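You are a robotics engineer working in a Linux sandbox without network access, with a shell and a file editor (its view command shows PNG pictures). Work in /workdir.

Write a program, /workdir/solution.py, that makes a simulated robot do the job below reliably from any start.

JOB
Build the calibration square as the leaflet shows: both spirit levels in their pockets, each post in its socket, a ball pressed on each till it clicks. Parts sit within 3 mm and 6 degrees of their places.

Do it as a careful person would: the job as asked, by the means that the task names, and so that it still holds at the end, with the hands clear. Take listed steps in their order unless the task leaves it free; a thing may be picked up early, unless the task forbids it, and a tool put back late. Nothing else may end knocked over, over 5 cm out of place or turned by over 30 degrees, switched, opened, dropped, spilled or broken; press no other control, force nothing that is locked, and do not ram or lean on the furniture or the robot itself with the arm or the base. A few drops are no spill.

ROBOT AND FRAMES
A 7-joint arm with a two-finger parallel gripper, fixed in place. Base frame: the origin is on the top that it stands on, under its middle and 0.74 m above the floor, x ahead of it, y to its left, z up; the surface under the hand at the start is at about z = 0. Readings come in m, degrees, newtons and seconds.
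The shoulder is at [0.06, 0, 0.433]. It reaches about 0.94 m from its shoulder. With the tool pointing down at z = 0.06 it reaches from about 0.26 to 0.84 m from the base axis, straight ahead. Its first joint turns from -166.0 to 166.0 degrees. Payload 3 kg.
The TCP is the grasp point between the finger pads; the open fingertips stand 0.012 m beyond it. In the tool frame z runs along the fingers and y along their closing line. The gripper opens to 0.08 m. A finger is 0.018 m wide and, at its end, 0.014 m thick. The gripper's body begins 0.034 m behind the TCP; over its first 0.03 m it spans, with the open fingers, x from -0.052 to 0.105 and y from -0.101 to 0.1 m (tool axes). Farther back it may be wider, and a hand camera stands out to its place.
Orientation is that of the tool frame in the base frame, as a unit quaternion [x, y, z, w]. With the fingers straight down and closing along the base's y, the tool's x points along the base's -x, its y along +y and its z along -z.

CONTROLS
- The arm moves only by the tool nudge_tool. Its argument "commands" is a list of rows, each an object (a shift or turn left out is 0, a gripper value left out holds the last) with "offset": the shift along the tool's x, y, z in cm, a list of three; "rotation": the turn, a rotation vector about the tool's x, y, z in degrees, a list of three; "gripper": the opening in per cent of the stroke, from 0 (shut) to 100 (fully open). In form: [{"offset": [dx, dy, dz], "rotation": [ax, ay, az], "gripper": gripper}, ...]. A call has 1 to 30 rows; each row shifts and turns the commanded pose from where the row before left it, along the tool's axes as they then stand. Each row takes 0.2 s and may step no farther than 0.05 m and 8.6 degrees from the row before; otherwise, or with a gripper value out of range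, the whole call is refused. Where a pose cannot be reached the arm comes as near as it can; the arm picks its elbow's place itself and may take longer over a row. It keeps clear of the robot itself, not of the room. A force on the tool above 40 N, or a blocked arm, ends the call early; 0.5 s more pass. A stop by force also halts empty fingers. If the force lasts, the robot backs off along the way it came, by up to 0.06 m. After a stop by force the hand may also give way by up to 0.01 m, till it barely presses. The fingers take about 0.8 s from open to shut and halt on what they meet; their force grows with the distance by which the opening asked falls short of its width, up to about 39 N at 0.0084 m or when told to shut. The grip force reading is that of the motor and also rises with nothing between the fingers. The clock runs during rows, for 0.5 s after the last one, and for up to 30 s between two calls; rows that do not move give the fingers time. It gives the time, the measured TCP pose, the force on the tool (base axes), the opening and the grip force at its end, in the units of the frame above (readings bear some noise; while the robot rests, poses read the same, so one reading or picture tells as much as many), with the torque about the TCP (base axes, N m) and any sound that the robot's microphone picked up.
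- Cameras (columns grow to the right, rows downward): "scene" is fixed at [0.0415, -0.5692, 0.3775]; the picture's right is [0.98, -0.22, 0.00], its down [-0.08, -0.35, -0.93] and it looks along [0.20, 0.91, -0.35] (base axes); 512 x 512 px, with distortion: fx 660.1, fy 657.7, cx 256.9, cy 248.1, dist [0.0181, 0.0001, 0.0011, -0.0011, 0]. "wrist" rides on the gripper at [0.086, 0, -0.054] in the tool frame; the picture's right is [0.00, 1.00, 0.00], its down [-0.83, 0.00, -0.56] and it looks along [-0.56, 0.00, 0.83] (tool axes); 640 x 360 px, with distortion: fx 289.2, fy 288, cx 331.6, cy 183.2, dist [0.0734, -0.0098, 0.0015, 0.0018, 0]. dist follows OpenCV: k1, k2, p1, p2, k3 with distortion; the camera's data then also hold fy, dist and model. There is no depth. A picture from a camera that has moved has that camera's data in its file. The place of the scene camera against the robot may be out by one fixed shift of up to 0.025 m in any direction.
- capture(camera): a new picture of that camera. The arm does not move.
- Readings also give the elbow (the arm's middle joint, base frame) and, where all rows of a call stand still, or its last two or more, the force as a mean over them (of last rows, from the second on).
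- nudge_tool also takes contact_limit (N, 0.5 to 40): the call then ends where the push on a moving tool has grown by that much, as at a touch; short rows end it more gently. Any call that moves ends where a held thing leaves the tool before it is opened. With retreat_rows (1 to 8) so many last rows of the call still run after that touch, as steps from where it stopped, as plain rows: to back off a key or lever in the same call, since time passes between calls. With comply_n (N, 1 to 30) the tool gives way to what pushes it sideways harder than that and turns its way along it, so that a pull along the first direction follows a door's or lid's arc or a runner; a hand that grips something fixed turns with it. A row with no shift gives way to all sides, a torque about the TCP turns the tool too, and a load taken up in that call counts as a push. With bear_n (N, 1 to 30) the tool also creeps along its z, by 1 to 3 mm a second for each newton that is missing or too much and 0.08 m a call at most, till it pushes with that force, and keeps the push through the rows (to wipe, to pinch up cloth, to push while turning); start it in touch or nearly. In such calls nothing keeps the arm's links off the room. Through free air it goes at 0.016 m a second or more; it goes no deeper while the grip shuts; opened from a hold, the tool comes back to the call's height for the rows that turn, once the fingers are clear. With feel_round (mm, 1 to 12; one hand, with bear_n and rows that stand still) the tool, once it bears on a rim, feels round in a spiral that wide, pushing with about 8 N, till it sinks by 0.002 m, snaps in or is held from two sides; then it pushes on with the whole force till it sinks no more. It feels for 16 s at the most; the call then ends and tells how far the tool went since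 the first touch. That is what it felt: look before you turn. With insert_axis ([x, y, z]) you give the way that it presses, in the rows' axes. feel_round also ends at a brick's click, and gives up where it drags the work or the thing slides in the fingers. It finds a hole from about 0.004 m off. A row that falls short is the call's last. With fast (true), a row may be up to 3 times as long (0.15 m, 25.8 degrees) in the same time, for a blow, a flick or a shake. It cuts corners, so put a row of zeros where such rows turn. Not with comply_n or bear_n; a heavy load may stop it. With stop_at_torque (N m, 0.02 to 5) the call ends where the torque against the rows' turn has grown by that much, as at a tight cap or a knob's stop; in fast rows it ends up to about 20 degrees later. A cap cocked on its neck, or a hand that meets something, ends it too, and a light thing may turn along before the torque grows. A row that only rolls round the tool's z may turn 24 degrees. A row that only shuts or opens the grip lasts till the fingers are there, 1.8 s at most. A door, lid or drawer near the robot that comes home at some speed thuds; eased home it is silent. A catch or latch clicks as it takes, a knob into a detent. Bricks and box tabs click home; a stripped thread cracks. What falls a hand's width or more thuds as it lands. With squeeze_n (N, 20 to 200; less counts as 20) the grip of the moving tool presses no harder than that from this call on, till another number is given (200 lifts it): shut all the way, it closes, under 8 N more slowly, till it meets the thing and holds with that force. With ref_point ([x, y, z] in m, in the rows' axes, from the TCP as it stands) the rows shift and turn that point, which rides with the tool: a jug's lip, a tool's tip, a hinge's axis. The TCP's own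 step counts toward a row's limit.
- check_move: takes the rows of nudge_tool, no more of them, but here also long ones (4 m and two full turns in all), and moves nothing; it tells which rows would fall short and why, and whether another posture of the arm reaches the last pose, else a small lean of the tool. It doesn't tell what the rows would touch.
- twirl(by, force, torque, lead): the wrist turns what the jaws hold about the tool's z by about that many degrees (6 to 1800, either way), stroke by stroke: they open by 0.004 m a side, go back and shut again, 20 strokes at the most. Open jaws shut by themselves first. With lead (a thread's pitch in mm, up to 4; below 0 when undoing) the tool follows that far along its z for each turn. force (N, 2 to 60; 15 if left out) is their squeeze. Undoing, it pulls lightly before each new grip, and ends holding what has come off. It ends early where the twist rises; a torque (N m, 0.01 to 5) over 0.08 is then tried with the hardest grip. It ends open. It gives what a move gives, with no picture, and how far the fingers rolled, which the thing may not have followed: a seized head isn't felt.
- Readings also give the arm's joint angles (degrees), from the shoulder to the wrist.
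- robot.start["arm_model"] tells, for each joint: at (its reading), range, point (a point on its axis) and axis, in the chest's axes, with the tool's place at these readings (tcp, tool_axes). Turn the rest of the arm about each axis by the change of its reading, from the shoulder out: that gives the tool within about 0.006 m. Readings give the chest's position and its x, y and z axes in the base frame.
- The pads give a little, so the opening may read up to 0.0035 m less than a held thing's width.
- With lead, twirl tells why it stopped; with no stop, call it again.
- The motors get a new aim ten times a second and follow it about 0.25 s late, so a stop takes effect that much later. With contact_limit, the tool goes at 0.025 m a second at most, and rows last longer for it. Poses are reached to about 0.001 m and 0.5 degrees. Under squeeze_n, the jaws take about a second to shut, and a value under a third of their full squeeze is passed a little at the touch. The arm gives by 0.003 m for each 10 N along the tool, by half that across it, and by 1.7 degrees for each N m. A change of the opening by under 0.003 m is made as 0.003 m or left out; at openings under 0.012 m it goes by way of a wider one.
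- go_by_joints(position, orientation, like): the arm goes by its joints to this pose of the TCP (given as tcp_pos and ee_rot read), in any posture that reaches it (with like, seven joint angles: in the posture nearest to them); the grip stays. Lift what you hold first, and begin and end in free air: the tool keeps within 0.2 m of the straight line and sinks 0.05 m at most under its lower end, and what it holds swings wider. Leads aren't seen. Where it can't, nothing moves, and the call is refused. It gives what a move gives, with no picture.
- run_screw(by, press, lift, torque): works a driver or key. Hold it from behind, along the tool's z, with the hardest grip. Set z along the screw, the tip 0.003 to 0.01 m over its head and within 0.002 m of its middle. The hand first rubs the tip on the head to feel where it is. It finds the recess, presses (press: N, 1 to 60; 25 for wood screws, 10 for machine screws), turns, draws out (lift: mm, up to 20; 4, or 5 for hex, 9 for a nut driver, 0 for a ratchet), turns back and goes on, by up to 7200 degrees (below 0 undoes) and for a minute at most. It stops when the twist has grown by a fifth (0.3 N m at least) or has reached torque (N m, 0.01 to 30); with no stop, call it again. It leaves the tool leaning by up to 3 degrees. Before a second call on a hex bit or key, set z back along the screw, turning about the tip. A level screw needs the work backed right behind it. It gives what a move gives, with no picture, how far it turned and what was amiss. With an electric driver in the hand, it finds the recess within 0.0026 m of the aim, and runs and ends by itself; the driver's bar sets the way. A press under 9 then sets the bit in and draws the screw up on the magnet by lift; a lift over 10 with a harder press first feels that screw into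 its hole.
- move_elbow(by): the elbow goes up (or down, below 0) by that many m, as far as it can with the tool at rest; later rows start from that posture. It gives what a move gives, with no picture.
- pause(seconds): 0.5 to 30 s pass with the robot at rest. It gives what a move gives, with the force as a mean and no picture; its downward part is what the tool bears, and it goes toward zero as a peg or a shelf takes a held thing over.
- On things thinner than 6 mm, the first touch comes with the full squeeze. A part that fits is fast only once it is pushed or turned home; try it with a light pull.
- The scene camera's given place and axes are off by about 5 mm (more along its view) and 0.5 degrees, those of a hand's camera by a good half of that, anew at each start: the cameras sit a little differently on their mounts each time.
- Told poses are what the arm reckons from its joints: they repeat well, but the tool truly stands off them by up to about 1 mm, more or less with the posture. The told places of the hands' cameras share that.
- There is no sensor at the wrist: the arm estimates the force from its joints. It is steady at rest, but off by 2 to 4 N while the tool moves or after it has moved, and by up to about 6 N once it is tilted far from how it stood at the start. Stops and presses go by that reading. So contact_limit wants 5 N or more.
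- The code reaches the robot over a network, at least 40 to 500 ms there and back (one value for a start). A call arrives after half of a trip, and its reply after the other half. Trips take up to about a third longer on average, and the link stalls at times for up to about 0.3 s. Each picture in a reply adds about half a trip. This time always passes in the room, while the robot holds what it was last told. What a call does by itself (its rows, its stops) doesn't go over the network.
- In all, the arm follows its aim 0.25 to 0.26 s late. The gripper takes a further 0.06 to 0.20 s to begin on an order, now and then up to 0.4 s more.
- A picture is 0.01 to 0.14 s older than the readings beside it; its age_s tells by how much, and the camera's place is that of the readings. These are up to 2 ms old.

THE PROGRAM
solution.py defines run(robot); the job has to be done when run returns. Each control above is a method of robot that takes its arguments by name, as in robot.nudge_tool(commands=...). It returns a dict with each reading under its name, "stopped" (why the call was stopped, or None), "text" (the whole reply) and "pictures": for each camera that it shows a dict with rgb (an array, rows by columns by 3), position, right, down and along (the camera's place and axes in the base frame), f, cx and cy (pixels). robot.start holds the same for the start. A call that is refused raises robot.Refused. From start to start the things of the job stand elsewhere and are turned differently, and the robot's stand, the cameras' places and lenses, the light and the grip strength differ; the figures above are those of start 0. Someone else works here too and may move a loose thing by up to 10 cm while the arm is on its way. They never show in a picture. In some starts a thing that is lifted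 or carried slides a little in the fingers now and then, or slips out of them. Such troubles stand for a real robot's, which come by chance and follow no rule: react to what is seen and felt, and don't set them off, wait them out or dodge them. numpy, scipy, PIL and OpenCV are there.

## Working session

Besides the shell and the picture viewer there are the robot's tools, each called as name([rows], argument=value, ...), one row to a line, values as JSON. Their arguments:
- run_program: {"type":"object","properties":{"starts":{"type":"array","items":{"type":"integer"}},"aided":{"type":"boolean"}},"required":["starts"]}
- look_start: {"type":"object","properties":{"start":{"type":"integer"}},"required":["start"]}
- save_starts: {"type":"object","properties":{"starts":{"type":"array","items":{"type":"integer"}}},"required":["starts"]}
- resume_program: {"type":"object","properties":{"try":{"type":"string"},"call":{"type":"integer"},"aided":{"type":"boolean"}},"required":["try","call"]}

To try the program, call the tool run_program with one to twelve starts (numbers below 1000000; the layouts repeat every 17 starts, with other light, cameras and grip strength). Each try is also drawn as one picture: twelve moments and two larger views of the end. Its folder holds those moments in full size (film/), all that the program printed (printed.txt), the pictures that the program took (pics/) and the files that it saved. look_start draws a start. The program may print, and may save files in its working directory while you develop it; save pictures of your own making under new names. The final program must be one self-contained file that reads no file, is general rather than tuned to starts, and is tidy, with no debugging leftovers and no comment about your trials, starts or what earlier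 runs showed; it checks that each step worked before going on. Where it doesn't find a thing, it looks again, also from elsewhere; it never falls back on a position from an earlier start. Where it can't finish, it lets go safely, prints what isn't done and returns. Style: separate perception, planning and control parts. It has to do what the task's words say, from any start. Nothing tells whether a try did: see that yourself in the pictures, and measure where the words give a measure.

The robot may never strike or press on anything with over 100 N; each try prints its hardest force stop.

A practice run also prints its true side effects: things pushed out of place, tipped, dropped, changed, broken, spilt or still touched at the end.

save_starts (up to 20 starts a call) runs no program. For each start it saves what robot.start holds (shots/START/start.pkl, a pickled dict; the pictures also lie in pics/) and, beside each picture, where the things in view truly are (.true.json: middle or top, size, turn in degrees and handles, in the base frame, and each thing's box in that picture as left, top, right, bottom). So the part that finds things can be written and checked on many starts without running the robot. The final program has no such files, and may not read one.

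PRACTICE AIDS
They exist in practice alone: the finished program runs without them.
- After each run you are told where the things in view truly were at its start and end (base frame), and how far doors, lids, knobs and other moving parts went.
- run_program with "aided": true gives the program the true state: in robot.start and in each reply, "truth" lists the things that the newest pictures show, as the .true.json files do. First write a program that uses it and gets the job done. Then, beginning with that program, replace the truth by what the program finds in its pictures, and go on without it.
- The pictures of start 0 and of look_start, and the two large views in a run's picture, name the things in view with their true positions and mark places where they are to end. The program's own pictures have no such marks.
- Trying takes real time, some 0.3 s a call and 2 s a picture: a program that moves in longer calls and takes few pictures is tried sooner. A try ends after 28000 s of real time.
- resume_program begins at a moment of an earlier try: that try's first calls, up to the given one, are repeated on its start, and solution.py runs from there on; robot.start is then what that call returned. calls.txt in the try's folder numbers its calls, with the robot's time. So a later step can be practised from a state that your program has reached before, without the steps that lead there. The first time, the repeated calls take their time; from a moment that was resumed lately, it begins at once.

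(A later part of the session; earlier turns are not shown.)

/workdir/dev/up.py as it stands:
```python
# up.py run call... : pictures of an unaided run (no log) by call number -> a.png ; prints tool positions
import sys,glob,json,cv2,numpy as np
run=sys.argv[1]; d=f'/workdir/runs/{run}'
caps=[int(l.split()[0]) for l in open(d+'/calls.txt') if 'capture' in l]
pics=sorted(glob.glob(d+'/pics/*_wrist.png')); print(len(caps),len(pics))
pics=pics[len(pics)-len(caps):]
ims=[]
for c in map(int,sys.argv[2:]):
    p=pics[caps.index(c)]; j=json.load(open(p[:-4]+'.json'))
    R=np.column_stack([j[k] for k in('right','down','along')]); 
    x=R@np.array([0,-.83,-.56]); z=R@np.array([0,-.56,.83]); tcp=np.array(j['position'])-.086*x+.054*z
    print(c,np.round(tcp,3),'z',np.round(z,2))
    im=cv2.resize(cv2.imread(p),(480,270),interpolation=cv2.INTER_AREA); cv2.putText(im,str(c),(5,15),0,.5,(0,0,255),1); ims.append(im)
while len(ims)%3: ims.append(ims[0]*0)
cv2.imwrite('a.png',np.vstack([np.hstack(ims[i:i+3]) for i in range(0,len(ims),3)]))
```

View /workdir/dev/a.png

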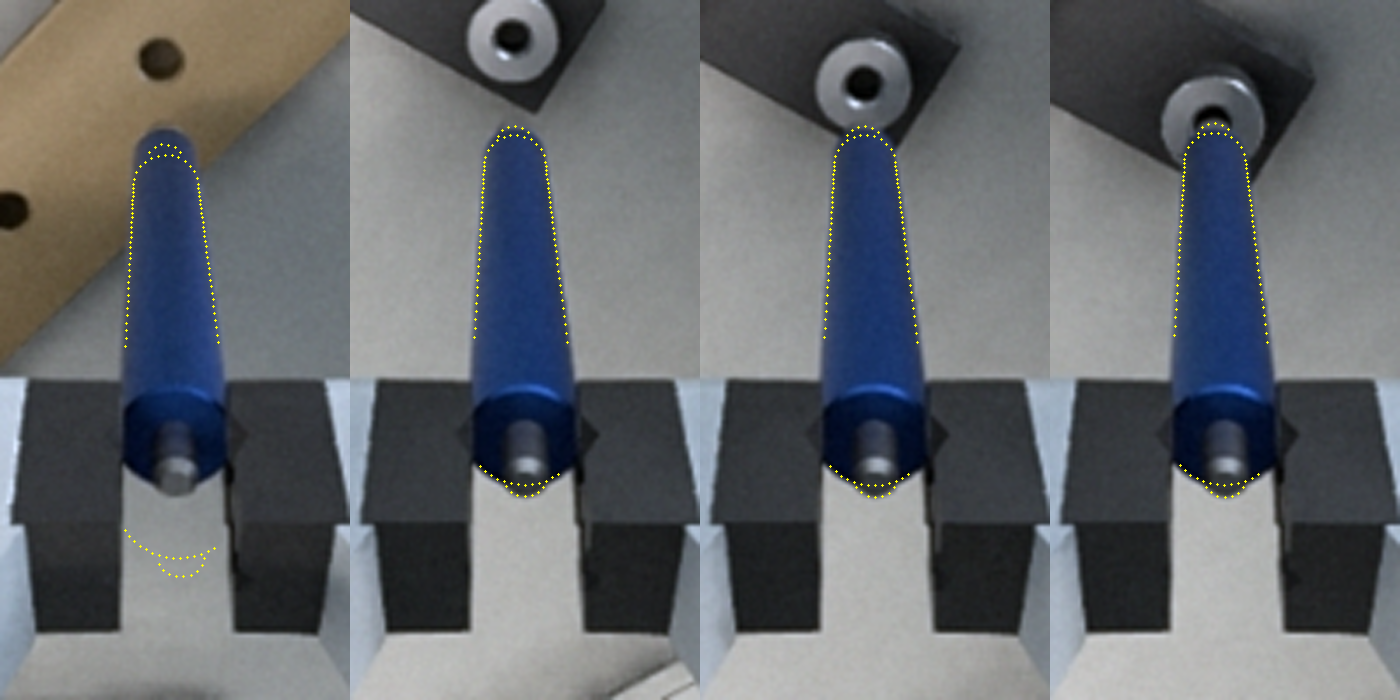

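run_program(starts=[248,249,250,251,252,253,254,255,256,257,258,259])

```text
start 248: the program ran to its end; ended at 553 s after 384 calls; force stops 0; side effects: none; picture: runs/039_start248/film.png
truly, at the start (base frame, m): calibration frame middle [0.588, 0.111, 0.016], turned -92.0 degrees; spirit level middle [0.289, -0.074, 0.008], turned -76.0 degrees; spirit level middle [0.233, 0.196, 0.008], turned 19.0 degrees; red post middle [0.8, 0.128, 0.032], turned 175.0 degrees; yellow post middle [0.899, 0.12, 0.052], turned 175.0 degrees; green post middle [0.75, 0.132, 0.042], turned 175.0 degrees; blue post middle [0.85, 0.124, 0.062], turned 175.0 degrees; marker ball middle [0.372, 0.008, 0.01], turned 151.0 degrees; marker ball middle [0.41, -0.047, 0.01], turned -23.0 degrees; marker ball middle [0.214, 0.067, 0.01], turned 126.0 degrees; marker ball middle [0.349, 0.092, 0.01], turned 58.0 degrees; leaflet middle [0.567, -0.26, 0.133], turned -177.0 degrees; ball board middle [0.24, 0.0, 0.009], turned 180.0 degrees
truly, at the end (base frame, m): calibration frame middle [0.588, 0.111, 0.016], turned -92.0 degrees; spirit level middle [0.593, 0.221, 0.026], turned -2.0 degrees; spirit level middle [0.519, 0.065, 0.026], turned -92.0 degrees; red post middle [0.525, 0.223, 0.044], turned 66.0 degrees; yellow post middle [0.521, 0.129, 0.064], turned -5.0 degrees; green post middle [0.516, 0.003, 0.054], turned 18.0 degrees; blue post middle [0.66, 0.218, 0.074], turned 22.0 degrees; marker ball middle [0.525, 0.223, 0.072], turned -121.0 degrees; marker ball middle [0.521, 0.129, 0.112], turned 141.0 degrees; marker ball middle [0.66, 0.218, 0.132], turned 109.0 degrees; marker ball middle [0.516, 0.003, 0.092], turned -138.0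 degrees; post board middle [0.824, 0.126, 0.01], turned 175.0 degrees; ball board middle [0.24, 0.0, 0.009], turned 180.0 degrees; leaflet middle [0.567, -0.26, 0.133], turned -177.0 degrees
At the level in the long arm: the spirit level slipped out of the fingers.
At the ball on the green post: the ball is no longer where it was.

start 249: the program ran to its end; ended at 622 s after 381 calls; force stops 0; side effects: none; picture: runs/039_start249/film.png
truly, at the start (base frame, m): calibration frame middle [0.394, 0.061, 0.016], turned -165.0 degrees; spirit level middle [0.709, 0.282, 0.008], turned -115.0 degrees; spirit level middle [0.605, 0.083, 0.008], turned 90.0 degrees; red post middle [0.167, 0.262, 0.032], turned -14.0 degrees; yellow post middle [0.07, 0.285, 0.052], turned -14.0 degrees; green post middle [0.216, 0.25, 0.042], turned -14.0 degrees; blue post middle [0.119, 0.273, 0.062], turned -14.0 degrees; marker ball middle [0.798, 0.12, 0.01], turned 48.0 degrees; marker ball middle [0.627, 0.421, 0.022], turned 63.0 degrees; marker ball middle [0.639, 0.166, 0.01], turned 75.0 degrees; marker ball middle [0.688, 0.352, 0.01], turned 172.0 degrees
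truly, at the end (base frame, m): calibration frame middle [0.394, 0.061, 0.016], turned -165.0 degrees; spirit level middle [0.331, 0.115, 0.026], turned -166.0 degrees; spirit level middle [0.501, 0.088, 0.026], turned 105.0 degrees; red post middle [0.483, 0.154, 0.044], turned -14.0 degrees; yellow post middle [0.392, 0.13, 0.064], turned -119.0 degrees; green post middle [0.27, 0.099, 0.054], turned -48.0 degrees; blue post middle [0.517, 0.024, 0.074], turned -87.0 degrees; marker ball middle [0.391, 0.13, 0.112], turned 122.0 degrees; marker ball middle [0.517, 0.024, 0.132], turned -41.0 degrees; marker ball middle [0.27, 0.099, 0.092], turned 74.0 degrees; marker ball middle [0.483, 0.154, 0.072], turned 23.0 degrees

start 250: the program ran to its end; ended at 769 s after 460 calls; force stops 0; side effects: none; picture: runs/039_start250/film.png
truly, at the start (base frame, m): calibration frame middle [0.388, 0.15, 0.016], turned -20.0 degrees; spirit level middle [0.391, 0.354, 0.008], turned 22.0 degrees; spirit level middle [0.452, 0.309, 0.008], turned -11.0 degrees; red post middle [0.196, 0.382, 0.032], turned 3.0 degrees; yellow post middle [0.096, 0.376, 0.052], turned 3.0 degrees; green post middle [0.246, 0.385, 0.042], turned 3.0 degrees; blue post middle [0.146, 0.379, 0.062], turned 3.0 degrees; marker ball middle [0.728, 0.39, 0.01], turned -168.0 degrees; marker ball middle [0.635, 0.128, 0.01], turned 148.0 degrees; marker ball middle [0.519, 0.335, 0.01], turned 94.0 degrees; marker ball middle [0.661, 0.362, 0.01], turned 77.0 degrees; ball board middle [0.66, 0.3, 0.009], turned 0.0 degrees; leaflet middle [0.339, 0.556, 0.133], turned -6.0 degrees; post board middle [0.171, 0.381, 0.01], turned 3.0 degrees
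truly, at the end (base frame, m): calibration frame middle [0.388, 0.15, 0.016], turned -20.0 degrees; spirit level middle [0.285, 0.188, 0.026], turned -110.0 degrees; spirit level middle [0.41, 0.07, 0.026], turned 160.0 degrees; red post middle [0.262, 0.124, 0.044], turned 58.0 degrees; yellow post middle [0.351, 0.092, 0.064], turned -154.0 degrees; green post middle [0.468, 0.049, 0.054], turned 135.0 degrees; blue post middle [0.308, 0.251, 0.074], turned -167.0 degrees; marker ball middle [0.308, 0.251, 0.132], turned -147.0 degrees; marker ball middle [0.262, 0.124, 0.072], turned 157.0 degrees; marker ball middle [0.351, 0.092, 0.112], turned 43.0 degrees; marker ball middle [0.468, 0.049, 0.092], turned -3.0 degrees; post board middle [0.17, 0.381, 0.01], turned 4.0 degrees; leaflet middle [0.339, 0.556, 0.133], turned -6.0 degrees
At the ball on the red post: the ball does not seem to sit right.
At the ball on the blue post: the arm stopped on its way: the held thing left the tool; the commanded pose is now the measured one.
Backing off: the ball slipped out of the fingers.

start 251: the program ran to its end; ended at 564 s after 372 calls; force stops 0; side effects: none; picture: runs/039_start251/film.png
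truly, at the start (base frame, m): calibration frame middle [0.104, 0.514, 0.016], turned 25.0 degrees; spirit level middle [0.375, 0.501, 0.008], turned 127.0 degrees; spirit level middle [0.352, 0.163, 0.008], turned -52.0 degrees; red post middle [0.224, 0.739, 0.032], turned -51.0 degrees; yellow post middle [0.16, 0.816, 0.052], turned -51.0 degrees; green post middle [0.255, 0.701, 0.042], turned -51.0 degrees; blue post middle [0.192, 0.778, 0.062], turned -51.0 degrees; marker ball middle [0.346, 0.195, 0.01], turned 114.0 degrees; marker ball middle [0.203, 0.244, 0.01], turned -40.0 degrees; marker ball middle [0.211, 0.102, 0.01], turned -180.0 degrees; marker ball middle [0.398, 0.173, 0.01], turned 152.0 degrees; ball board middle [0.3, 0.24, 0.009], turned -90.0 degrees; post board middle [0.208, 0.759, 0.01], turned -51.0 degrees; leaflet middle [0.558, 0.507, 0.133], turned -91.0 degrees
truly, at the end (base frame, m): calibration frame middle [0.105, 0.513, 0.016], turned 25.0 degrees; spirit level middle [0.176, 0.472, 0.026], turned 25.0 degrees; spirit level middle [0.005, 0.468, 0.026], turned -65.0 degrees; red post middle [0.033, 0.406, 0.044], turned 126.0 degrees; yellow post middle [0.12, 0.445, 0.064], turned 123.0 degrees; green post middle [0.233, 0.498, 0.054], turned 82.0 degrees; blue post middle [-0.023, 0.528, 0.074], turned 156.0 degrees; marker ball middle [-0.023, 0.528, 0.132], turned 34.0 degrees; marker ball middle [0.233, 0.498, 0.092], turned -91.0 degrees; marker ball middle [0.12, 0.445, 0.112], turned -125.0 degrees; marker ball middle [0.033, 0.406, 0.072], turned -165.0 degrees; leaflet middle [0.558, 0.507, 0.133], turned -91.0 degrees; post board middle [0.208, 0.759, 0.01], turned -51.0 degrees; ball board middle [0.3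, 0.24, 0.009], turned -90.0 degrees
At the ball on the blue post: the ball is turned otherwise than it seemed.

start 252: the program ran to its end; ended at 479 s after 367 calls; force stops 0; side effects: none; picture: runs/039_start252/film.png
truly, at the start (base frame, m): calibration frame middle [0.396, 0.281, 0.016], turned 8.0 degrees; spirit level middle [0.737, 0.454, 0.008], turned 139.0 degrees; spirit level middle [0.588, 0.452, 0.008], turned -136.0 degrees; red post middle [0.136, 0.327, 0.032], turned -11.0 degrees; yellow post middle [0.038, 0.346, 0.052], turned -11.0 degrees; green post middle [0.186, 0.318, 0.042], turned -11.0 degrees; blue post middle [0.087, 0.337, 0.062], turned -11.0 degrees; marker ball middle [0.683, 0.345, 0.01], turned 74.0 degrees; marker ball middle [0.617, 0.443, 0.01], turned 159.0 degrees; marker ball middle [0.738, 0.224, 0.01], turned 117.0 degrees; marker ball middle [0.679, 0.134, 0.01], turned -115.0 degrees
truly, at the end (base frame, m): calibration frame middle [0.396, 0.281, 0.016], turned 8.0 degrees; spirit level middle [0.287, 0.267, 0.026], turned -82.0 degrees; spirit level middle [0.452, 0.22, 0.026], turned -172.0 degrees; red post middle [0.296, 0.199, 0.044], turned -1.0 degrees; yellow post middle [0.39, 0.212, 0.064], turned -4.0 degrees; green post middle [0.514, 0.228, 0.054], turned -35.0 degrees; blue post middle [0.279, 0.333, 0.074], turned -124.0 degrees; marker ball middle [0.39, 0.212, 0.112], turned -24.0 degrees; marker ball middle [0.279, 0.333, 0.132], turned -45.0 degrees; marker ball middle [0.514, 0.228, 0.092], turned 4.0 degrees; marker ball middle [0.296, 0.199, 0.072], turned -123.0 degrees; ball board middle [0.66, 0.3, 0.009], turned 0.0 degrees; post board middle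 [0.112, 0.332, 0.01], turned -11.0 degrees; leaflet middle [0.305, 0.525, 0.133], turned -3.0 degrees

start 253: the program ran to its end; ended at 577 s after 387 calls; force stops 0; side effects: none; picture: runs/039_start253/film.png
truly, at the start (base frame, m): calibration frame middle [0.199, -0.317, 0.016], turned -74.0 degrees; spirit level middle [0.105, -0.763, 0.008], turned -136.0 degrees; spirit level middle [0.063, -0.583, 0.008], turned 38.0 degrees; red post middle [0.302, -0.072, 0.032], turned -59.0 degrees; yellow post middle [0.251, 0.014, 0.052], turned -59.0 degrees; green post middle [0.328, -0.114, 0.042], turned -59.0 degrees; blue post middle [0.276, -0.029, 0.062], turned -59.0 degrees; marker ball middle [0.227, -0.521, 0.01], turned -130.0 degrees; marker ball middle [0.276, -0.778, 0.01], turned 34.0 degrees; marker ball middle [0.36, -0.484, 0.01], turned -83.0 degrees; marker ball middle [0.216, -0.647, 0.01], turned 83.0 degrees
truly, at the end (base frame, m): calibration frame middle [0.199, -0.317, 0.016], turned -74.0 degrees; spirit level middle [0.169, -0.211, 0.026], turned 16.0 degrees; spirit level middle [0.147, -0.382, 0.026], turned -74.0 degrees; red post middle [0.104, -0.23, 0.044], turned -133.0 degrees; yellow post middle [0.13, -0.321, 0.064], turned 165.0 degrees; green post middle [0.164, -0.442, 0.054], turned -118.0 degrees; blue post middle [0.234, -0.193, 0.074], turned -102.0 degrees; marker ball middle [0.104, -0.23, 0.072], turned -114.0 degrees; marker ball middle [0.234, -0.193, 0.132], turned -146.0 degrees; marker ball middle [0.13, -0.321, 0.112], turned -38.0 degrees; marker ball middle [0.164, -0.442, 0.092], turned 173.0 degrees; leaflet middle [0.52, -0.285, 0.133], turned -100.0 degrees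; ball board middle [0.3, -0.61, 0.009], turned -90.0 degrees
At the ball on the green post: the ball is no longer where it was.

start 254: the program ran to its end; ended at 809 s after 502 calls; force stops 0; side effects: none; picture: runs/039_start254/film.png
truly, at the start (base frame, m): calibration frame middle [0.439, 0.049, 0.016], turned -111.0 degrees; spirit level middle [0.638, -0.003, 0.008], turned 26.0 degrees; spirit level middle [0.826, 0.009, 0.008], turned -49.0 degrees; red post middle [0.269, 0.315, 0.032], turned -2.0 degrees; yellow post middle [0.169, 0.319, 0.052], turned -2.0 degrees; green post middle [0.318, 0.313, 0.042], turned -2.0 degrees; blue post middle [0.219, 0.317, 0.062], turned -2.0 degrees; marker ball middle [0.748, 0.214, 0.022], turned -14.0 degrees; marker ball middle [0.835, 0.316, 0.01], turned 72.0 degrees; marker ball middle [0.427, 0.327, 0.01], turned -177.0 degrees; marker ball middle [0.651, 0.333, 0.01], turned 67.0 degrees
truly, at the end (base frame, m): calibration frame middle [0.439, 0.048, 0.016], turned -111.0 degrees; spirit level middle [0.359, 0.028, 0.026], turned 69.0 degrees; spirit level middle [0.479, 0.151, 0.026], turned 159.0 degrees; red post middle [0.415, 0.175, 0.044], turned 66.0 degrees; yellow post middle [0.381, 0.087, 0.064], turned -22.0 degrees; green post middle [0.337, -0.03, 0.054], turned -48.0 degrees; blue post middle [0.541, 0.127, 0.074], turned -81.0 degrees; marker ball middle [0.381, 0.087, 0.112], turned 175.0 degrees; marker ball middle [0.541, 0.127, 0.132], turned 66.0 degrees; marker ball middle [0.337, -0.03, 0.092], turned -138.0 degrees; marker ball middle [0.415, 0.175, 0.072], turned 60.0 degrees; post board middle [0.243, 0.316, 0.01], turned -2.0 degrees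; leaflet middle [0.445, 0.492, 0.133], turned 7.0 degrees; ball board middle [0.704, 0.209, 0.009], turned -7.0 degrees
At the level in the short arm: the spirit level is no longer where it was.
At the ball on the blue post: the ball is turned otherwise than it seemed.

start 255: the program ran to its end; ended at 492 s after 373 calls; force stops 0; side effects: none; picture: runs/039_start255/film.png
truly, at the start (base frame, m): calibration frame middle [0.214, 0.32, 0.016], turned -150.0 degrees; spirit level middle [0.158, 0.089, 0.008], turned 156.0 degrees; spirit level middle [0.228, 0.13, 0.008], turned 123.0 degrees; red post middle [0.283, 0.583, 0.032], turned -110.0 degrees; yellow post middle [0.317, 0.677, 0.052], turned -110.0 degrees; green post middle [0.266, 0.536, 0.042], turned -110.0 degrees; blue post middle [0.3, 0.63, 0.062], turned -110.0 degrees; marker ball middle [0.344, -0.079, 0.01], turned 83.0 degrees; marker ball middle [0.27, -0.127, 0.01], turned -97.0 degrees; marker ball middle [0.207, -0.027, 0.01], turned -175.0 degrees; marker ball middle [0.374, 0.046, 0.01], turned 158.0 degrees; post board middle [0.291, 0.606, 0.01], turned -110.0 degrees; leaflet middle [0.536, 0.384, 0.133], turned -87.0 degrees
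truly, at the end (base frame, m): calibration frame middle [0.214, 0.32, 0.016], turned -150.0 degrees; spirit level middle [0.309, 0.375, 0.026], turned -60.0 degrees; spirit level middle [0.139, 0.354, 0.026], turned -150.0 degrees; red post middle [0.276, 0.434, 0.044], turned 98.0 degrees; yellow post middle [0.193, 0.386, 0.064], turned -111.0 degrees; green post middle [0.085, 0.324, 0.054], turned -117.0 degrees; blue post middle [0.343, 0.317, 0.074], turned -169.0 degrees; marker ball middle [0.085, 0.324, 0.092], turned -136.0 degrees; marker ball middle [0.193, 0.386, 0.112], turned -21.0 degrees; marker ball middle [0.343, 0.317, 0.132], turned -145.0 degrees; marker ball middle [0.276, 0.434, 0.072], turned -83.0 degrees; post board middle [0.291, 0.606, 0.01], turned -110.0 degrees; leaflet middle [0.536, 0.384, 0.133], turned -87.0 degrees; ball board middle [0.3, 0.04, 0.009], turned -90.0 degrees

start 256: the program ran to its end; ended at 482 s after 352 calls; force stops 0; side effects: none; picture: runs/039_start256/film.png
truly, at the start (base frame, m): calibration frame middle [0.414, 0.106, 0.016], turned -104.0 degrees; spirit level middle [0.377, 0.28, 0.008], turned -3.0 degrees; spirit level middle [0.617, 0.376, 0.008], turned -102.0 degrees; red post middle [0.314, 0.333, 0.032], turned 2.0 degrees; yellow post middle [0.214, 0.329, 0.052], turned 2.0 degrees; green post middle [0.363, 0.334, 0.042], turned 2.0 degrees; blue post middle [0.264, 0.331, 0.062], turned 2.0 degrees; marker ball middle [0.766, 0.31, 0.022], turned -54.0 degrees; marker ball middle [0.799, 0.18, 0.01], turned 27.0 degrees; marker ball middle [0.542, 0.325, 0.01], turned 81.0 degrees; marker ball middle [0.618, 0.134, 0.01], turned -172.0 degrees
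truly, at the end (base frame, m): calibration frame middle [0.414, 0.106, 0.016], turned -104.0 degrees; spirit level middle [0.44, 0.213, 0.026], turned -14.0 degrees; spirit level middle [0.337, 0.075, 0.026], turned -104.0 degrees; red post middle [0.374, 0.229, 0.044], turned -116.0 degrees; yellow post middle [0.352, 0.137, 0.064], turned -115.0 degrees; green post middle [0.322, 0.015, 0.054], turned -26.0 degrees; blue post middle [0.505, 0.198, 0.074], turned -116.0 degrees; marker ball middle [0.505, 0.198, 0.132], turned 97.0 degrees; marker ball middle [0.374, 0.229, 0.072], turned -91.0 degrees; marker ball middle [0.352, 0.137, 0.112], turned 39.0 degrees; marker ball middle [0.322, 0.015, 0.092], turned 159.0 degrees; post board middle [0.288, 0.331, 0.01], turned 2.0 degrees

start 257: the program ran to its end; ended at 695 s after 380 calls; force stops 0; side effects: none; picture: runs/039_start257/film.png
truly, at the start (base frame, m): calibration frame middle [0.357, 0.214, 0.016], turned -83.0 degrees; spirit level middle [0.519, 0.185, 0.008], turned 40.0 degrees; spirit level middle [0.672, 0.163, 0.008], turned 91.0 degrees; green post middle [0.177, 0.387, 0.042], turned -35.0 degrees; blue post middle [0.095, 0.444, 0.062], turned -35.0 degrees; marker ball middle [0.756, 0.175, 0.01], turned -37.0 degrees; marker ball middle [0.628, 0.118, 0.01], turned 165.0 degrees; marker ball middle [0.54, 0.117, 0.01], turned -43.0 degrees; marker ball middle [0.553, 0.379, 0.01], turned 141.0 degrees; leaflet middle [0.501, 0.524, 0.133], turned -4.0 degrees; ball board middle [0.66, 0.3, 0.009], turned 0.0 degrees; post board middle [0.115, 0.43, 0.01], turned -35.0 degrees
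truly, at the end (base frame, m): calibration frame middle [0.357, 0.214, 0.016], turned -83.0 degrees; spirit level middle [0.344, 0.323, 0.026], turned -173.0 degrees; spirit level middle [0.295, 0.158, 0.026], turned 97.0 degrees; red post middle [0.277, 0.315, 0.044], turned 3.0 degrees; yellow post middle [0.288, 0.221, 0.064], turned 48.0 degrees; green post middle [0.303, 0.097, 0.054], turned -72.0 degrees; blue post middle [0.411, 0.331, 0.074], turned 121.0 degrees; marker ball middle [0.288, 0.221, 0.112], turned -52.0 degrees; marker ball middle [0.303, 0.097, 0.092], turned 157.0 degrees; marker ball middle [0.277, 0.315, 0.072], turned 39.0 degrees; marker ball middle [0.411, 0.331, 0.132], turned -122.0 degrees; post board middle [0.115, 0.429, 0.01], turned -35.0 degrees
At the ball on the red post: the ball has slid to the edge of the pads.

start 258: the program ran to its end; ended at 539 s after 379 calls; force stops 0; side effects: none; picture: runs/039_start258/film.png
truly, at the start (base frame, m): calibration frame middle [0.102, -0.267, 0.016], turned -163.0 degrees; spirit level middle [0.062, -0.704, 0.008], turned -143.0 degrees; spirit level middle [0.159, -0.63, 0.008], turned -110.0 degrees; red post middle [0.287, -0.028, 0.032], turned -122.0 degrees; yellow post middle [0.34, 0.057, 0.052], turned -122.0 degrees; green post middle [0.261, -0.07, 0.042], turned -122.0 degrees; blue post middle [0.314, 0.015, 0.062], turned -122.0 degrees; marker ball middle [0.322, -0.268, 0.01], turned 86.0 degrees; marker ball middle [0.245, -0.645, 0.01], turned -118.0 degrees; marker ball middle [0.251, -0.719, 0.01], turned -177.0 degrees; marker ball middle [0.375, -0.359, 0.01], turned -33.0 degrees; ball board middle [0.3, -0.61, 0.009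], turned -90.0 degrees; leaflet middle [0.53, -0.289, 0.133], turned -88.0 degrees
truly, at the end (base frame, m): calibration frame middle [0.102, -0.267, 0.016], turned -163.0 degrees; spirit level middle [0.207, -0.235, 0.026], turned -73.0 degrees; spirit level middle [0.036, -0.217, 0.026], turned 18.0 degrees; red post middle [0.187, -0.17, 0.044], turned -89.0 degrees; yellow post middle [0.096, -0.198, 0.064], turned 151.0 degrees; green post middle [-0.023, -0.235, 0.054], turned 139.0 degrees; blue post middle [0.227, -0.299, 0.074], turned 178.0 degrees; marker ball middle [0.187, -0.17, 0.072], turned 73.0 degrees; marker ball middle [0.096, -0.198, 0.112], turned -55.0 degrees; marker ball middle [-0.023, -0.235, 0.092], turned -84.0 degrees; marker ball middle [0.227, -0.299, 0.132], turned -90.0 degrees; ball board middle [0.3, -0.61, 0.009], turned -90.0 degrees; leaflet middle [0.53, -0.289, 0.133], turned -88.0 degrees

start 259: the program ran to its end; ended at 488 s after 359 calls; force stops 0; side effects: none; picture: runs/039_start259/film.png
truly, at the start (base frame, m): calibration frame middle [0.49, 0.286, 0.016], turned -105.0 degrees; spirit level middle [0.04, 0.327, 0.008], turned -44.0 degrees; spirit level middle [0.148, 0.306, 0.008], turned -172.0 degrees; red post middle [0.784, 0.273, 0.032], turned 148.0 degrees; yellow post middle [0.869, 0.22, 0.052], turned 148.0 degrees; green post middle [0.742, 0.299, 0.042], turned 148.0 degrees; blue post middle [0.827, 0.247, 0.062], turned 148.0 degrees; marker ball middle [0.297, 0.331, 0.01], turned 164.0 degrees; marker ball middle [0.283, 0.28, 0.01], turned 74.0 degrees; marker ball middle [0.117, 0.267, 0.01], turned 34.0 degrees; marker ball middle [0.271, 0.209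, 0.01], turned -23.0 degrees; ball board middle [0.19, 0.15, 0.009], turned 180.0 degrees
truly, at the end (base frame, m): calibration frame middle [0.49, 0.286, 0.016], turned -105.0 degrees; spirit level middle [0.412, 0.258, 0.026], turned -105.0 degrees; spirit level middle [0.52, 0.392, 0.026], turned -16.0 degrees; red post middle [0.455, 0.41, 0.044], turned 12.0 degrees; yellow post middle [0.429, 0.319, 0.064], turned 13.0 degrees; green post middle [0.396, 0.198, 0.054], turned 24.0 degrees; blue post middle [0.585, 0.374, 0.074], turned -18.0 degrees; marker ball middle [0.455, 0.41, 0.072], turned 13.0 degrees; marker ball middle [0.396, 0.198, 0.092], turned 86.0 degrees; marker ball middle [0.585, 0.374, 0.132], turned -71.0 degrees; marker ball middle [0.429, 0.319, 0.112], turned 22.0 degrees; leaflet middle [0.59, -0.053, 0.133], turned 168.0 degrees; post board middle [0.806, 0.26, 0.01], turned 148.0 degrees
```

```bash
cd /workdir/dev; cat meas.py; head -c 700 e037.txt; ls /workdir/runs/039_start250
```

```text
# meas.py file: lines "start fx fy fyaw | level x y z yaw ..." pasted from the replies; prints the worst misses in the frame's axes
import re,sys,numpy as np
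S={"red":(0,0,.044),"yellow":(.095,0,.064),"blue":(0,.135,.074),"green":(.22,0,.054)}; BZ={"red":.072,"yellow":.112,"blue":.132,"green":.092}
for line in open(sys.argv[1]):
    if not line.strip(): continue
    name,rest=line.split(':',1); v=[np.array(list(map(float,p.split()))) for p in rest.split(';')]
    f=v[0]; a=np.radians(f[2]); R=np.array([[np.cos(a),-np.sin(a)],[np.sin(a),np.cos(a)]])
    loc=lambda p:np.append((p[:2]-f[:2])@R+(0.11,0.0675),p[2])
    lv=[min((np.linalg.norm(loc(p)-q),abs((p[3]-f[2]-t+90)%180-90)) for q,t in (((.1577,0,.026),0),((0,.0677,.026),90))) for p in v[1:3]]
    po=[np.linalg.norm(loc(p)-S[c]) for p,c in zip(v[3:7],("red","yellow","green","blue"))]
    ba=[min(np.linalg.norm(b-(*p[:2],BZ[c])) for b in v[7:11]) for p,c in zip(v[3:7],("red","yellow","green","blue"))]
    print(name,'levels %.1f mm %d deg, posts %.1f mm, balls %.1f mm'%(1e3*max(l[0] for l in lv),max(l[1] for l in lv),1e3*max(po),1e3*max(ba)))
237: .439 .049 -111; .359 .028 .026 69; .479 .151 .026 159; .415 .175 .044; .381 .087 .064; .336 -.03 .054; .542 .127 .074; .381 .087 .112; .542 .127 .132; .336 -.03 .092; .415 .175 .072
238: .214 .32 -150; .31 .375 .026 120; .138 .354 .026 -151; .275 .434 .044; .193 .386 .064; .085 .324 .054; .343 .317 .074; .085 .324 .092; .193 .386 .112; .343 .317 .132; .275 .434 .072
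239: .413 .106 -104; .44 .212 .026 -14; .336 .076 .026 -105; .374 .229 .044; .351 .137 .064; .321 .015 .054; .505 .197 .074; .505 .197 .132; .374 .229 .072; .351 .137 .112; .321 .015 .092
240: .357 .214 -83; .344 .323 .026 -172; .295 .158 .026 96; .277 .315 .044; .288 .221 .064; .303 .097 .054; .411 .332 .074; .277 .315 .072calls.txt
film
film.png
pics
printed.txt
solution.py
```

```bash
cd /workdir/dev; cat > e039.txt <<'E'
236r: .199 -.317 -74; .169 -.211 .026 16; .147 -.382 .026 -75; .104 -.23 .044; .13 -.321 .064; .164 -.442 .054; .233 -.193 .074; .104 -.23 .072; .233 -.193 .132; .13 -.321 .112; .164 -.442 .092
222r: .414 .106 -104; .44 .213 .026 -15; .337 .075 .026 -104; .374 .229 .044; .352 .137 .064; .322 .015 .054; .505 .197 .074; .505 .197 .132; .374 .229 .072; .352 .137 .112; .322 .015 .092
248: .588 .111 -92; .593 .221 .026 -2; .519 .065 .026 -92; .525 .223 .044; .521 .129 .064; .516 .003 .054; .66 .218 .074; .525 .223 .072; .521 .129 .112; .66 .218 .132; .516 .003 .092
249: .394 .061 -165; .331 .115 .026 -166; .501 .088 .026 105; .483 .154 .044; .392 .13 .064; .27 .099 .054; .517 .024 .074; .391 .13 .112; .517 .024 .132; .27 .099 .092; .483 .154 .072
250: .388 .15 -20; .285 .188 .026 -110; .41 .07 .026 160; .262 .124 .044; .351 .092 .064; .468 .049 .054; .308 .251 .074; .308 .251 .132; .262 .124 .072; .351 .092 .112; .468 .049 .092
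251: .105 .513 25; .176 .472 .026 25; .005 .468 .026 -65; .033 .406 .044; .12 .445 .064; .233 .498 .054; -.023 .528 .074; -.023 .528 .132; .233 .498 .092; .12 .445 .112; .033 .406 .072
252: .396 .281 8; .287 .267 .026 -82; .452 .22 .026 -172; .296 .199 .044; .39 .212 .064; .514 .228 .054; .279 .333 .074; .39 .212 .112; .279 .333 .132; .514 .228 .092; .296 .199 .072
253: .199 -.317 -74; .169 -.211 .026 16; .147 -.382 .026 -74; .104 -.23 .044; .13 -.321 .064; .164 -.442 .054; .234 -.193 .074; .104 -.23 .072; .234 -.193 .132; .13 -.321 .112; .164 -.442 .092
254: .439 .048 -111; .359 .028 .026 69; .479 .151 .026 159; .415 .175 .044; .381 .087 .064; .337 -.03 .054; .541 .127 .074; .381 .087 .112; .541 .127 .132; .337 -.03 .092; .415 .175 .072
255: .214 .32 -150; .309 .375 .026 -60; .139 .354 .026 -150; .276 .434 .044; .193 .386 .064; .085 .324 .054; .343 .317 .074; .085 .324 .092; .193 .386 .112; .343 .317 .132; .276 .434 .072
256: .414 .106 -104; .44 .213 .026 -14; .337 .075 .026 -104; .374 .229 .044; .352 .137 .064; .322 .015 .054; .505 .198 .074; .505 .198 .132; .374 .229 .072; .352 .137 .112; .322 .015 .092
257: .357 .214 -83; .344 .323 .026 -173; .295 .158 .026 97; .277 .315 .044; .288 .221 .064; .303 .097 .054; .411 .331 .074; .288 .221 .112; .303 .097 .092; .277 .315 .072; .411 .331 .132
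258: .102 -.267 -163; .207 -.235 .026 -73; .036 -.217 .026 18; .187 -.17 .044; .096 -.198 .064; -.023 -.235 .054; .227 -.299 .074; .187 -.17 .072; .096 -.198 .112; -.023 -.235 .092; .227 -.299 .132
259: .49 .286 -105; .412 .258 .026 -105; .52 .392 .026 -16; .455 .41 .044; .429 .319 .064; .396 .198 .054; .585 .374 .074; .455 .41 .072; .396 .198 .092; .585 .374 .132; .429 .319 .112
E
python meas.py e039.txt; for r in 250 257; do python - $r <<'E'
import sys
L=[l.split() for l in open(f'/workdir/runs/039_start{sys.argv[1]}/calls.txt')]
print(sys.argv[1],''.join(f" [{l[0]}]" if l[3]=='capture' else l[3][0] for l in L[170:330]))
E
done
```

```text
236r levels 0.6 mm 1 deg, posts 0.8 mm, balls 0.0 mm
222r levels 1.0 mm 1 deg, posts 1.3 mm, balls 0.0 mm
248 levels 1.0 mm 0 deg, posts 0.9 mm, balls 0.0 mm
249 levels 1.5 mm 1 deg, posts 1.3 mm, balls 1.0 mm
250 levels 0.4 mm 0 deg, posts 0.5 mm, balls 0.0 mm
251 levels 1.3 mm 0 deg, posts 1.1 mm, balls 0.0 mm
252 levels 1.1 mm 0 deg, posts 1.5 mm, balls 0.0 mm
253 levels 0.6 mm 0 deg, posts 0.8 mm, balls 0.0 mm
254 levels 0.5 mm 0 deg, posts 0.9 mm, balls 0.0 mm
255 levels 0.6 mm 0 deg, posts 0.7 mm, balls 0.0 mm
256 levels 1.0 mm 0 deg, posts 1.9 mm, balls 0.0 mm
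257 levels 0.9 mm 0 deg, posts 0.6 mm, balls 0.0 mm
258 levels 0.9 mm 1 deg, posts 0.6 mm, balls 0.0 mm
259 levels 1.4 mm 1 deg, posts 1.8 mm, balls 0.0 mm
250 ng [173]cn [176]n [178]nn [181]ggggggg [189]cn [192]n [194]nnn [198]ngg [202]cn [205]n [207]nn [210]ggggggggggg [222]cn [225]n [227]nnnn [232]n [234]g [236]g [238]g [240]ngg [244]cn [247]n [249]nn [252]ggggggggggg [264]cn [267]n [269]nnnnnn [276]ng [279]cn [282]n [284]nn [287]gggggggggg [298]cn [301]n [303]nnnnnn [310]nggg [315]cn [318]n [320]nn [323]gn [326]gg [329]g
257  [171]ng [174]cn [177]n [179]nn [182]ggggggg [190]cn [193]n [195]nnn [199]ngg [203]cn [206]n [208]nn [211]gggggggg [220]cn [223]n [225]nnnn [230]g [232]g [234]g [236]ngg [240]cn [243]n [245]nnn [249]ggggggggg [259]cn [262]n [264]nnnnnnn [272]ngg [276]cn [279]n [281]nn [284]gggggggggg [295]cn [298]n [300]nnn [304]ng [307]cn [310]n [312]nn [315]gggggggggg [326]cn [329]n
```

```bash
cd /workdir/dev; OMP_NUM_THREADS=1 python up.py 039_start250 222 227 232 234 236 238; cp a.png b.png; OMP_NUM_THREADS=1 python up.py 039_start257 208 211 220 225 230 245; python - <<'E'
import cv2,numpy as np
cv2.imwrite('a.png',np.vstack([cv2.imread('b.png'),cv2.imread('a.png')]))
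E
python - <<'E'
L=[l.split() for l in open('/workdir/runs/039_start250/calls.txt')]
print([(l[0],round(float(l[1])-float(p[1]),1)) for p,l in zip(L[226:233],L[227:234])])
E
```

```text
129 130
222 [0.274 0.128 0.129] z [-0.3  -0.15 -0.94]
227 [0.264 0.126 0.094] z [-0.3  -0.15 -0.94]
232 [0.298 0.143 0.197] z [-0.3  -0.15 -0.94]
234 [0.298 0.143 0.197] z [-0.3  -0.15 -0.94]
236 [0.362 0.222 0.22 ] z [-0.1   0.17 -0.98]
238 [0.461 0.321 0.34 ] z [-0.1   0.18 -0.98]
106 107
208 [0.754 0.174 0.014] z [ 0.13  0.04 -0.99]
211 [0.75  0.174 0.062] z [ 0.13  0.03 -0.99]
220 [0.495 0.215 0.064] z [-0.12 -0.07 -0.99]
225 [0.491 0.211 0.026] z [-0.1  -0.06 -0.99]
230 [0.504 0.22  0.134] z [-0.11 -0.06 -0.99]
245 [0.542 0.116 0.015] z [-0.14 -0.03 -0.99]
[('228', 3.7), ('229', 1.9), ('230', 2.4), ('231', 4.1), ('232', 0.3), ('233', 1.9), ('234', 0.3)]
```

View /workdir/dev/a.png

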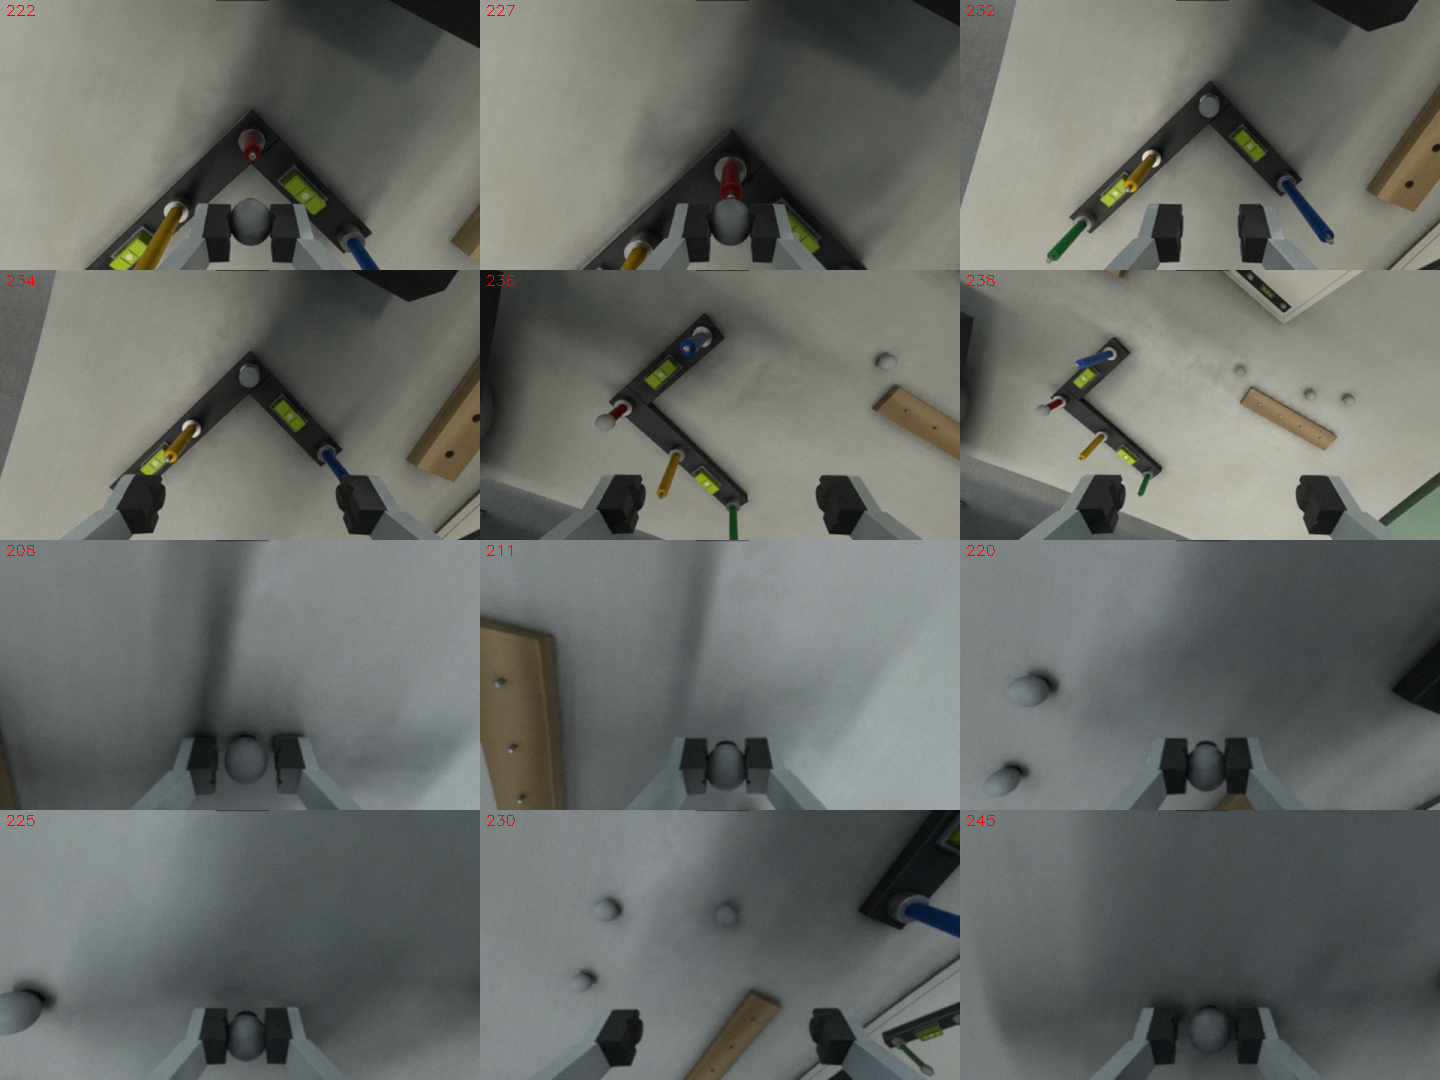

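```bash
cd /workdir; cmp solution.py runs/039_start259/solution.py && echo "same as tried"; grep -nE "open\(|pickle|imwrite|imread|truth|sleep|TODO|debug|start [0-9]" solution.py | head; grep -n "print(" solution.py; grep -nE "^(import|from) " solution.py | tr '\n' ';'; grep -c "Not done" runs/039_*/printed.txt runs/038_*/printed.txt | tr '\n' ' '; cd dev; python - <<'E'
import cv2,numpy as np
ims=[]
for s in range(248,260):
    f=cv2.imread(f'/workdir/runs/039_start{s}/film.png')[400:600,1020:1220]
    f=cv2.resize(f,(350,350),interpolation=cv2.INTER_CUBIC); cv2.putText(f,str(s),(5,18),0,.6,(0,0,255),2); ims.append(f)
cv2.imwrite('a.png',np.vstack([np.hstack(ims[i:i+4]) for i in (0,4,8)]))
E
```

```text
same as tried
2247:            print(f"{doing}: {setback}.")
2327:                print(f"At {place.name}: {setback}.")
2361:                print(f"Not done: {place.name}.")
7:from collections import namedtuple;8:from contextlib import contextmanager;9:from copy import copy;10:from dataclasses import dataclass, replace;11:from itertools import chain, combinations, product, zip_longest;13:import cv2;14:import numpy as np;15:from scipy.ndimage import gaussian_filter, maximum_filter1d, zoom;16:from scipy.spatial.transform import Rotation;runs/039_start248/printed.txt:0 runs/039_start249/printed.txt:0 runs/039_start250/printed.txt:0 runs/039_start251/printed.txt:0 runs/039_start252/printed.txt:0 runs/039_start253/printed.txt:0 runs/039_start254/printed.txt:0 runs/039_start255/printed.txt:0 runs/039_start256/printed.txt:0 runs/039_start257/printed.txt:0 runs/039_start258/printed.txt:0 runs/039_start259/printed.txt:0 runs/038_start222/printed.txt:0 runs/038_start236/printed.txt:0 
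```

View /workdir/dev/a.png

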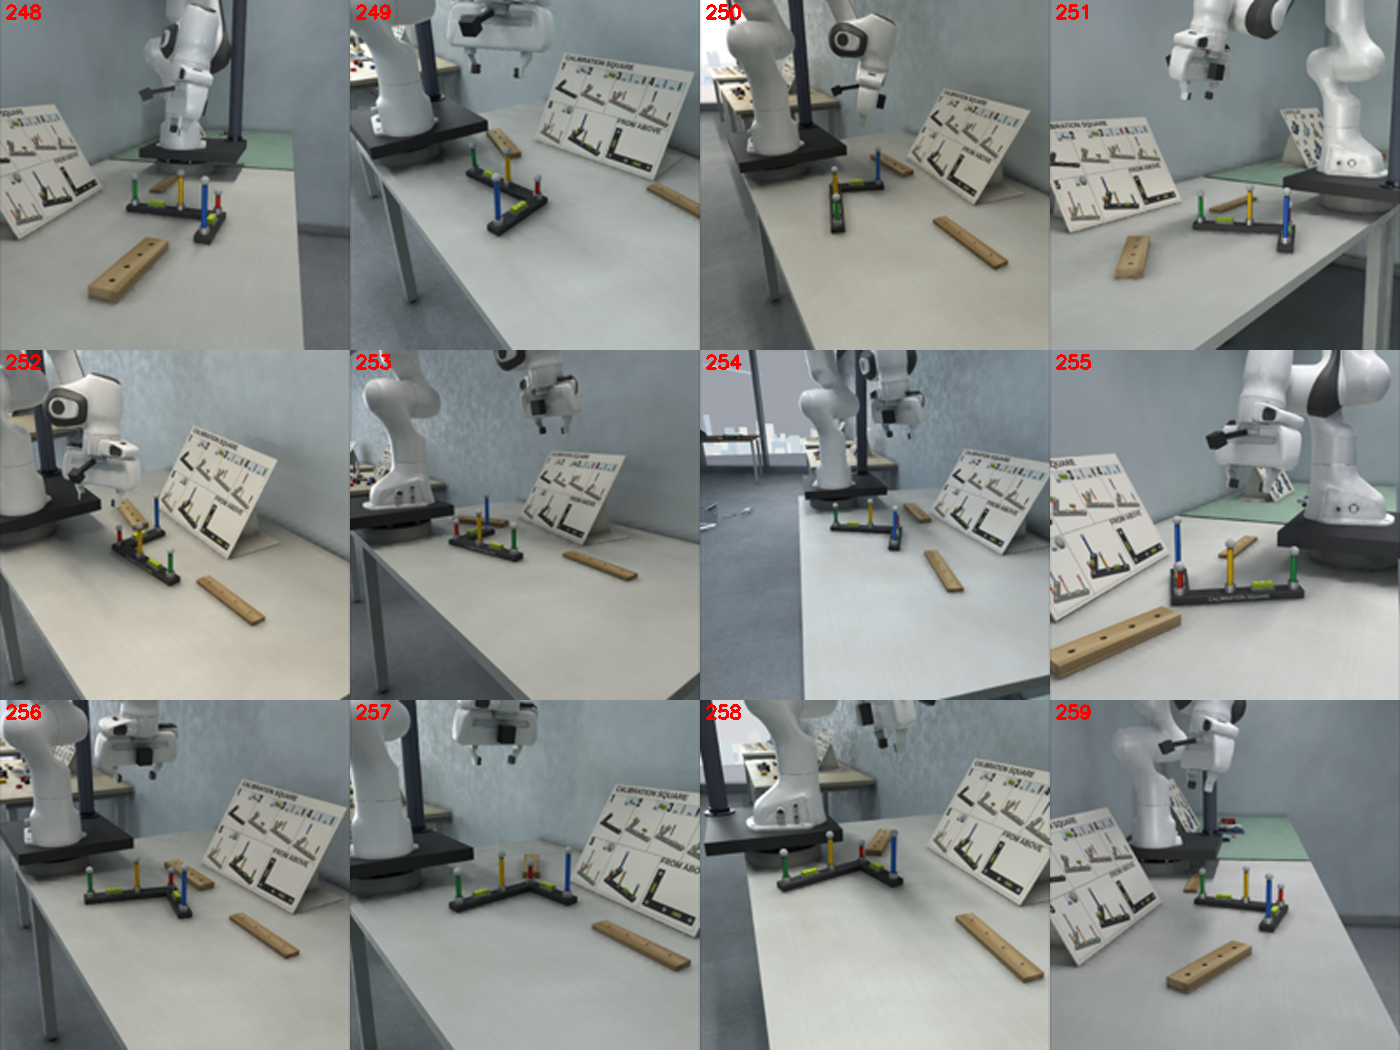

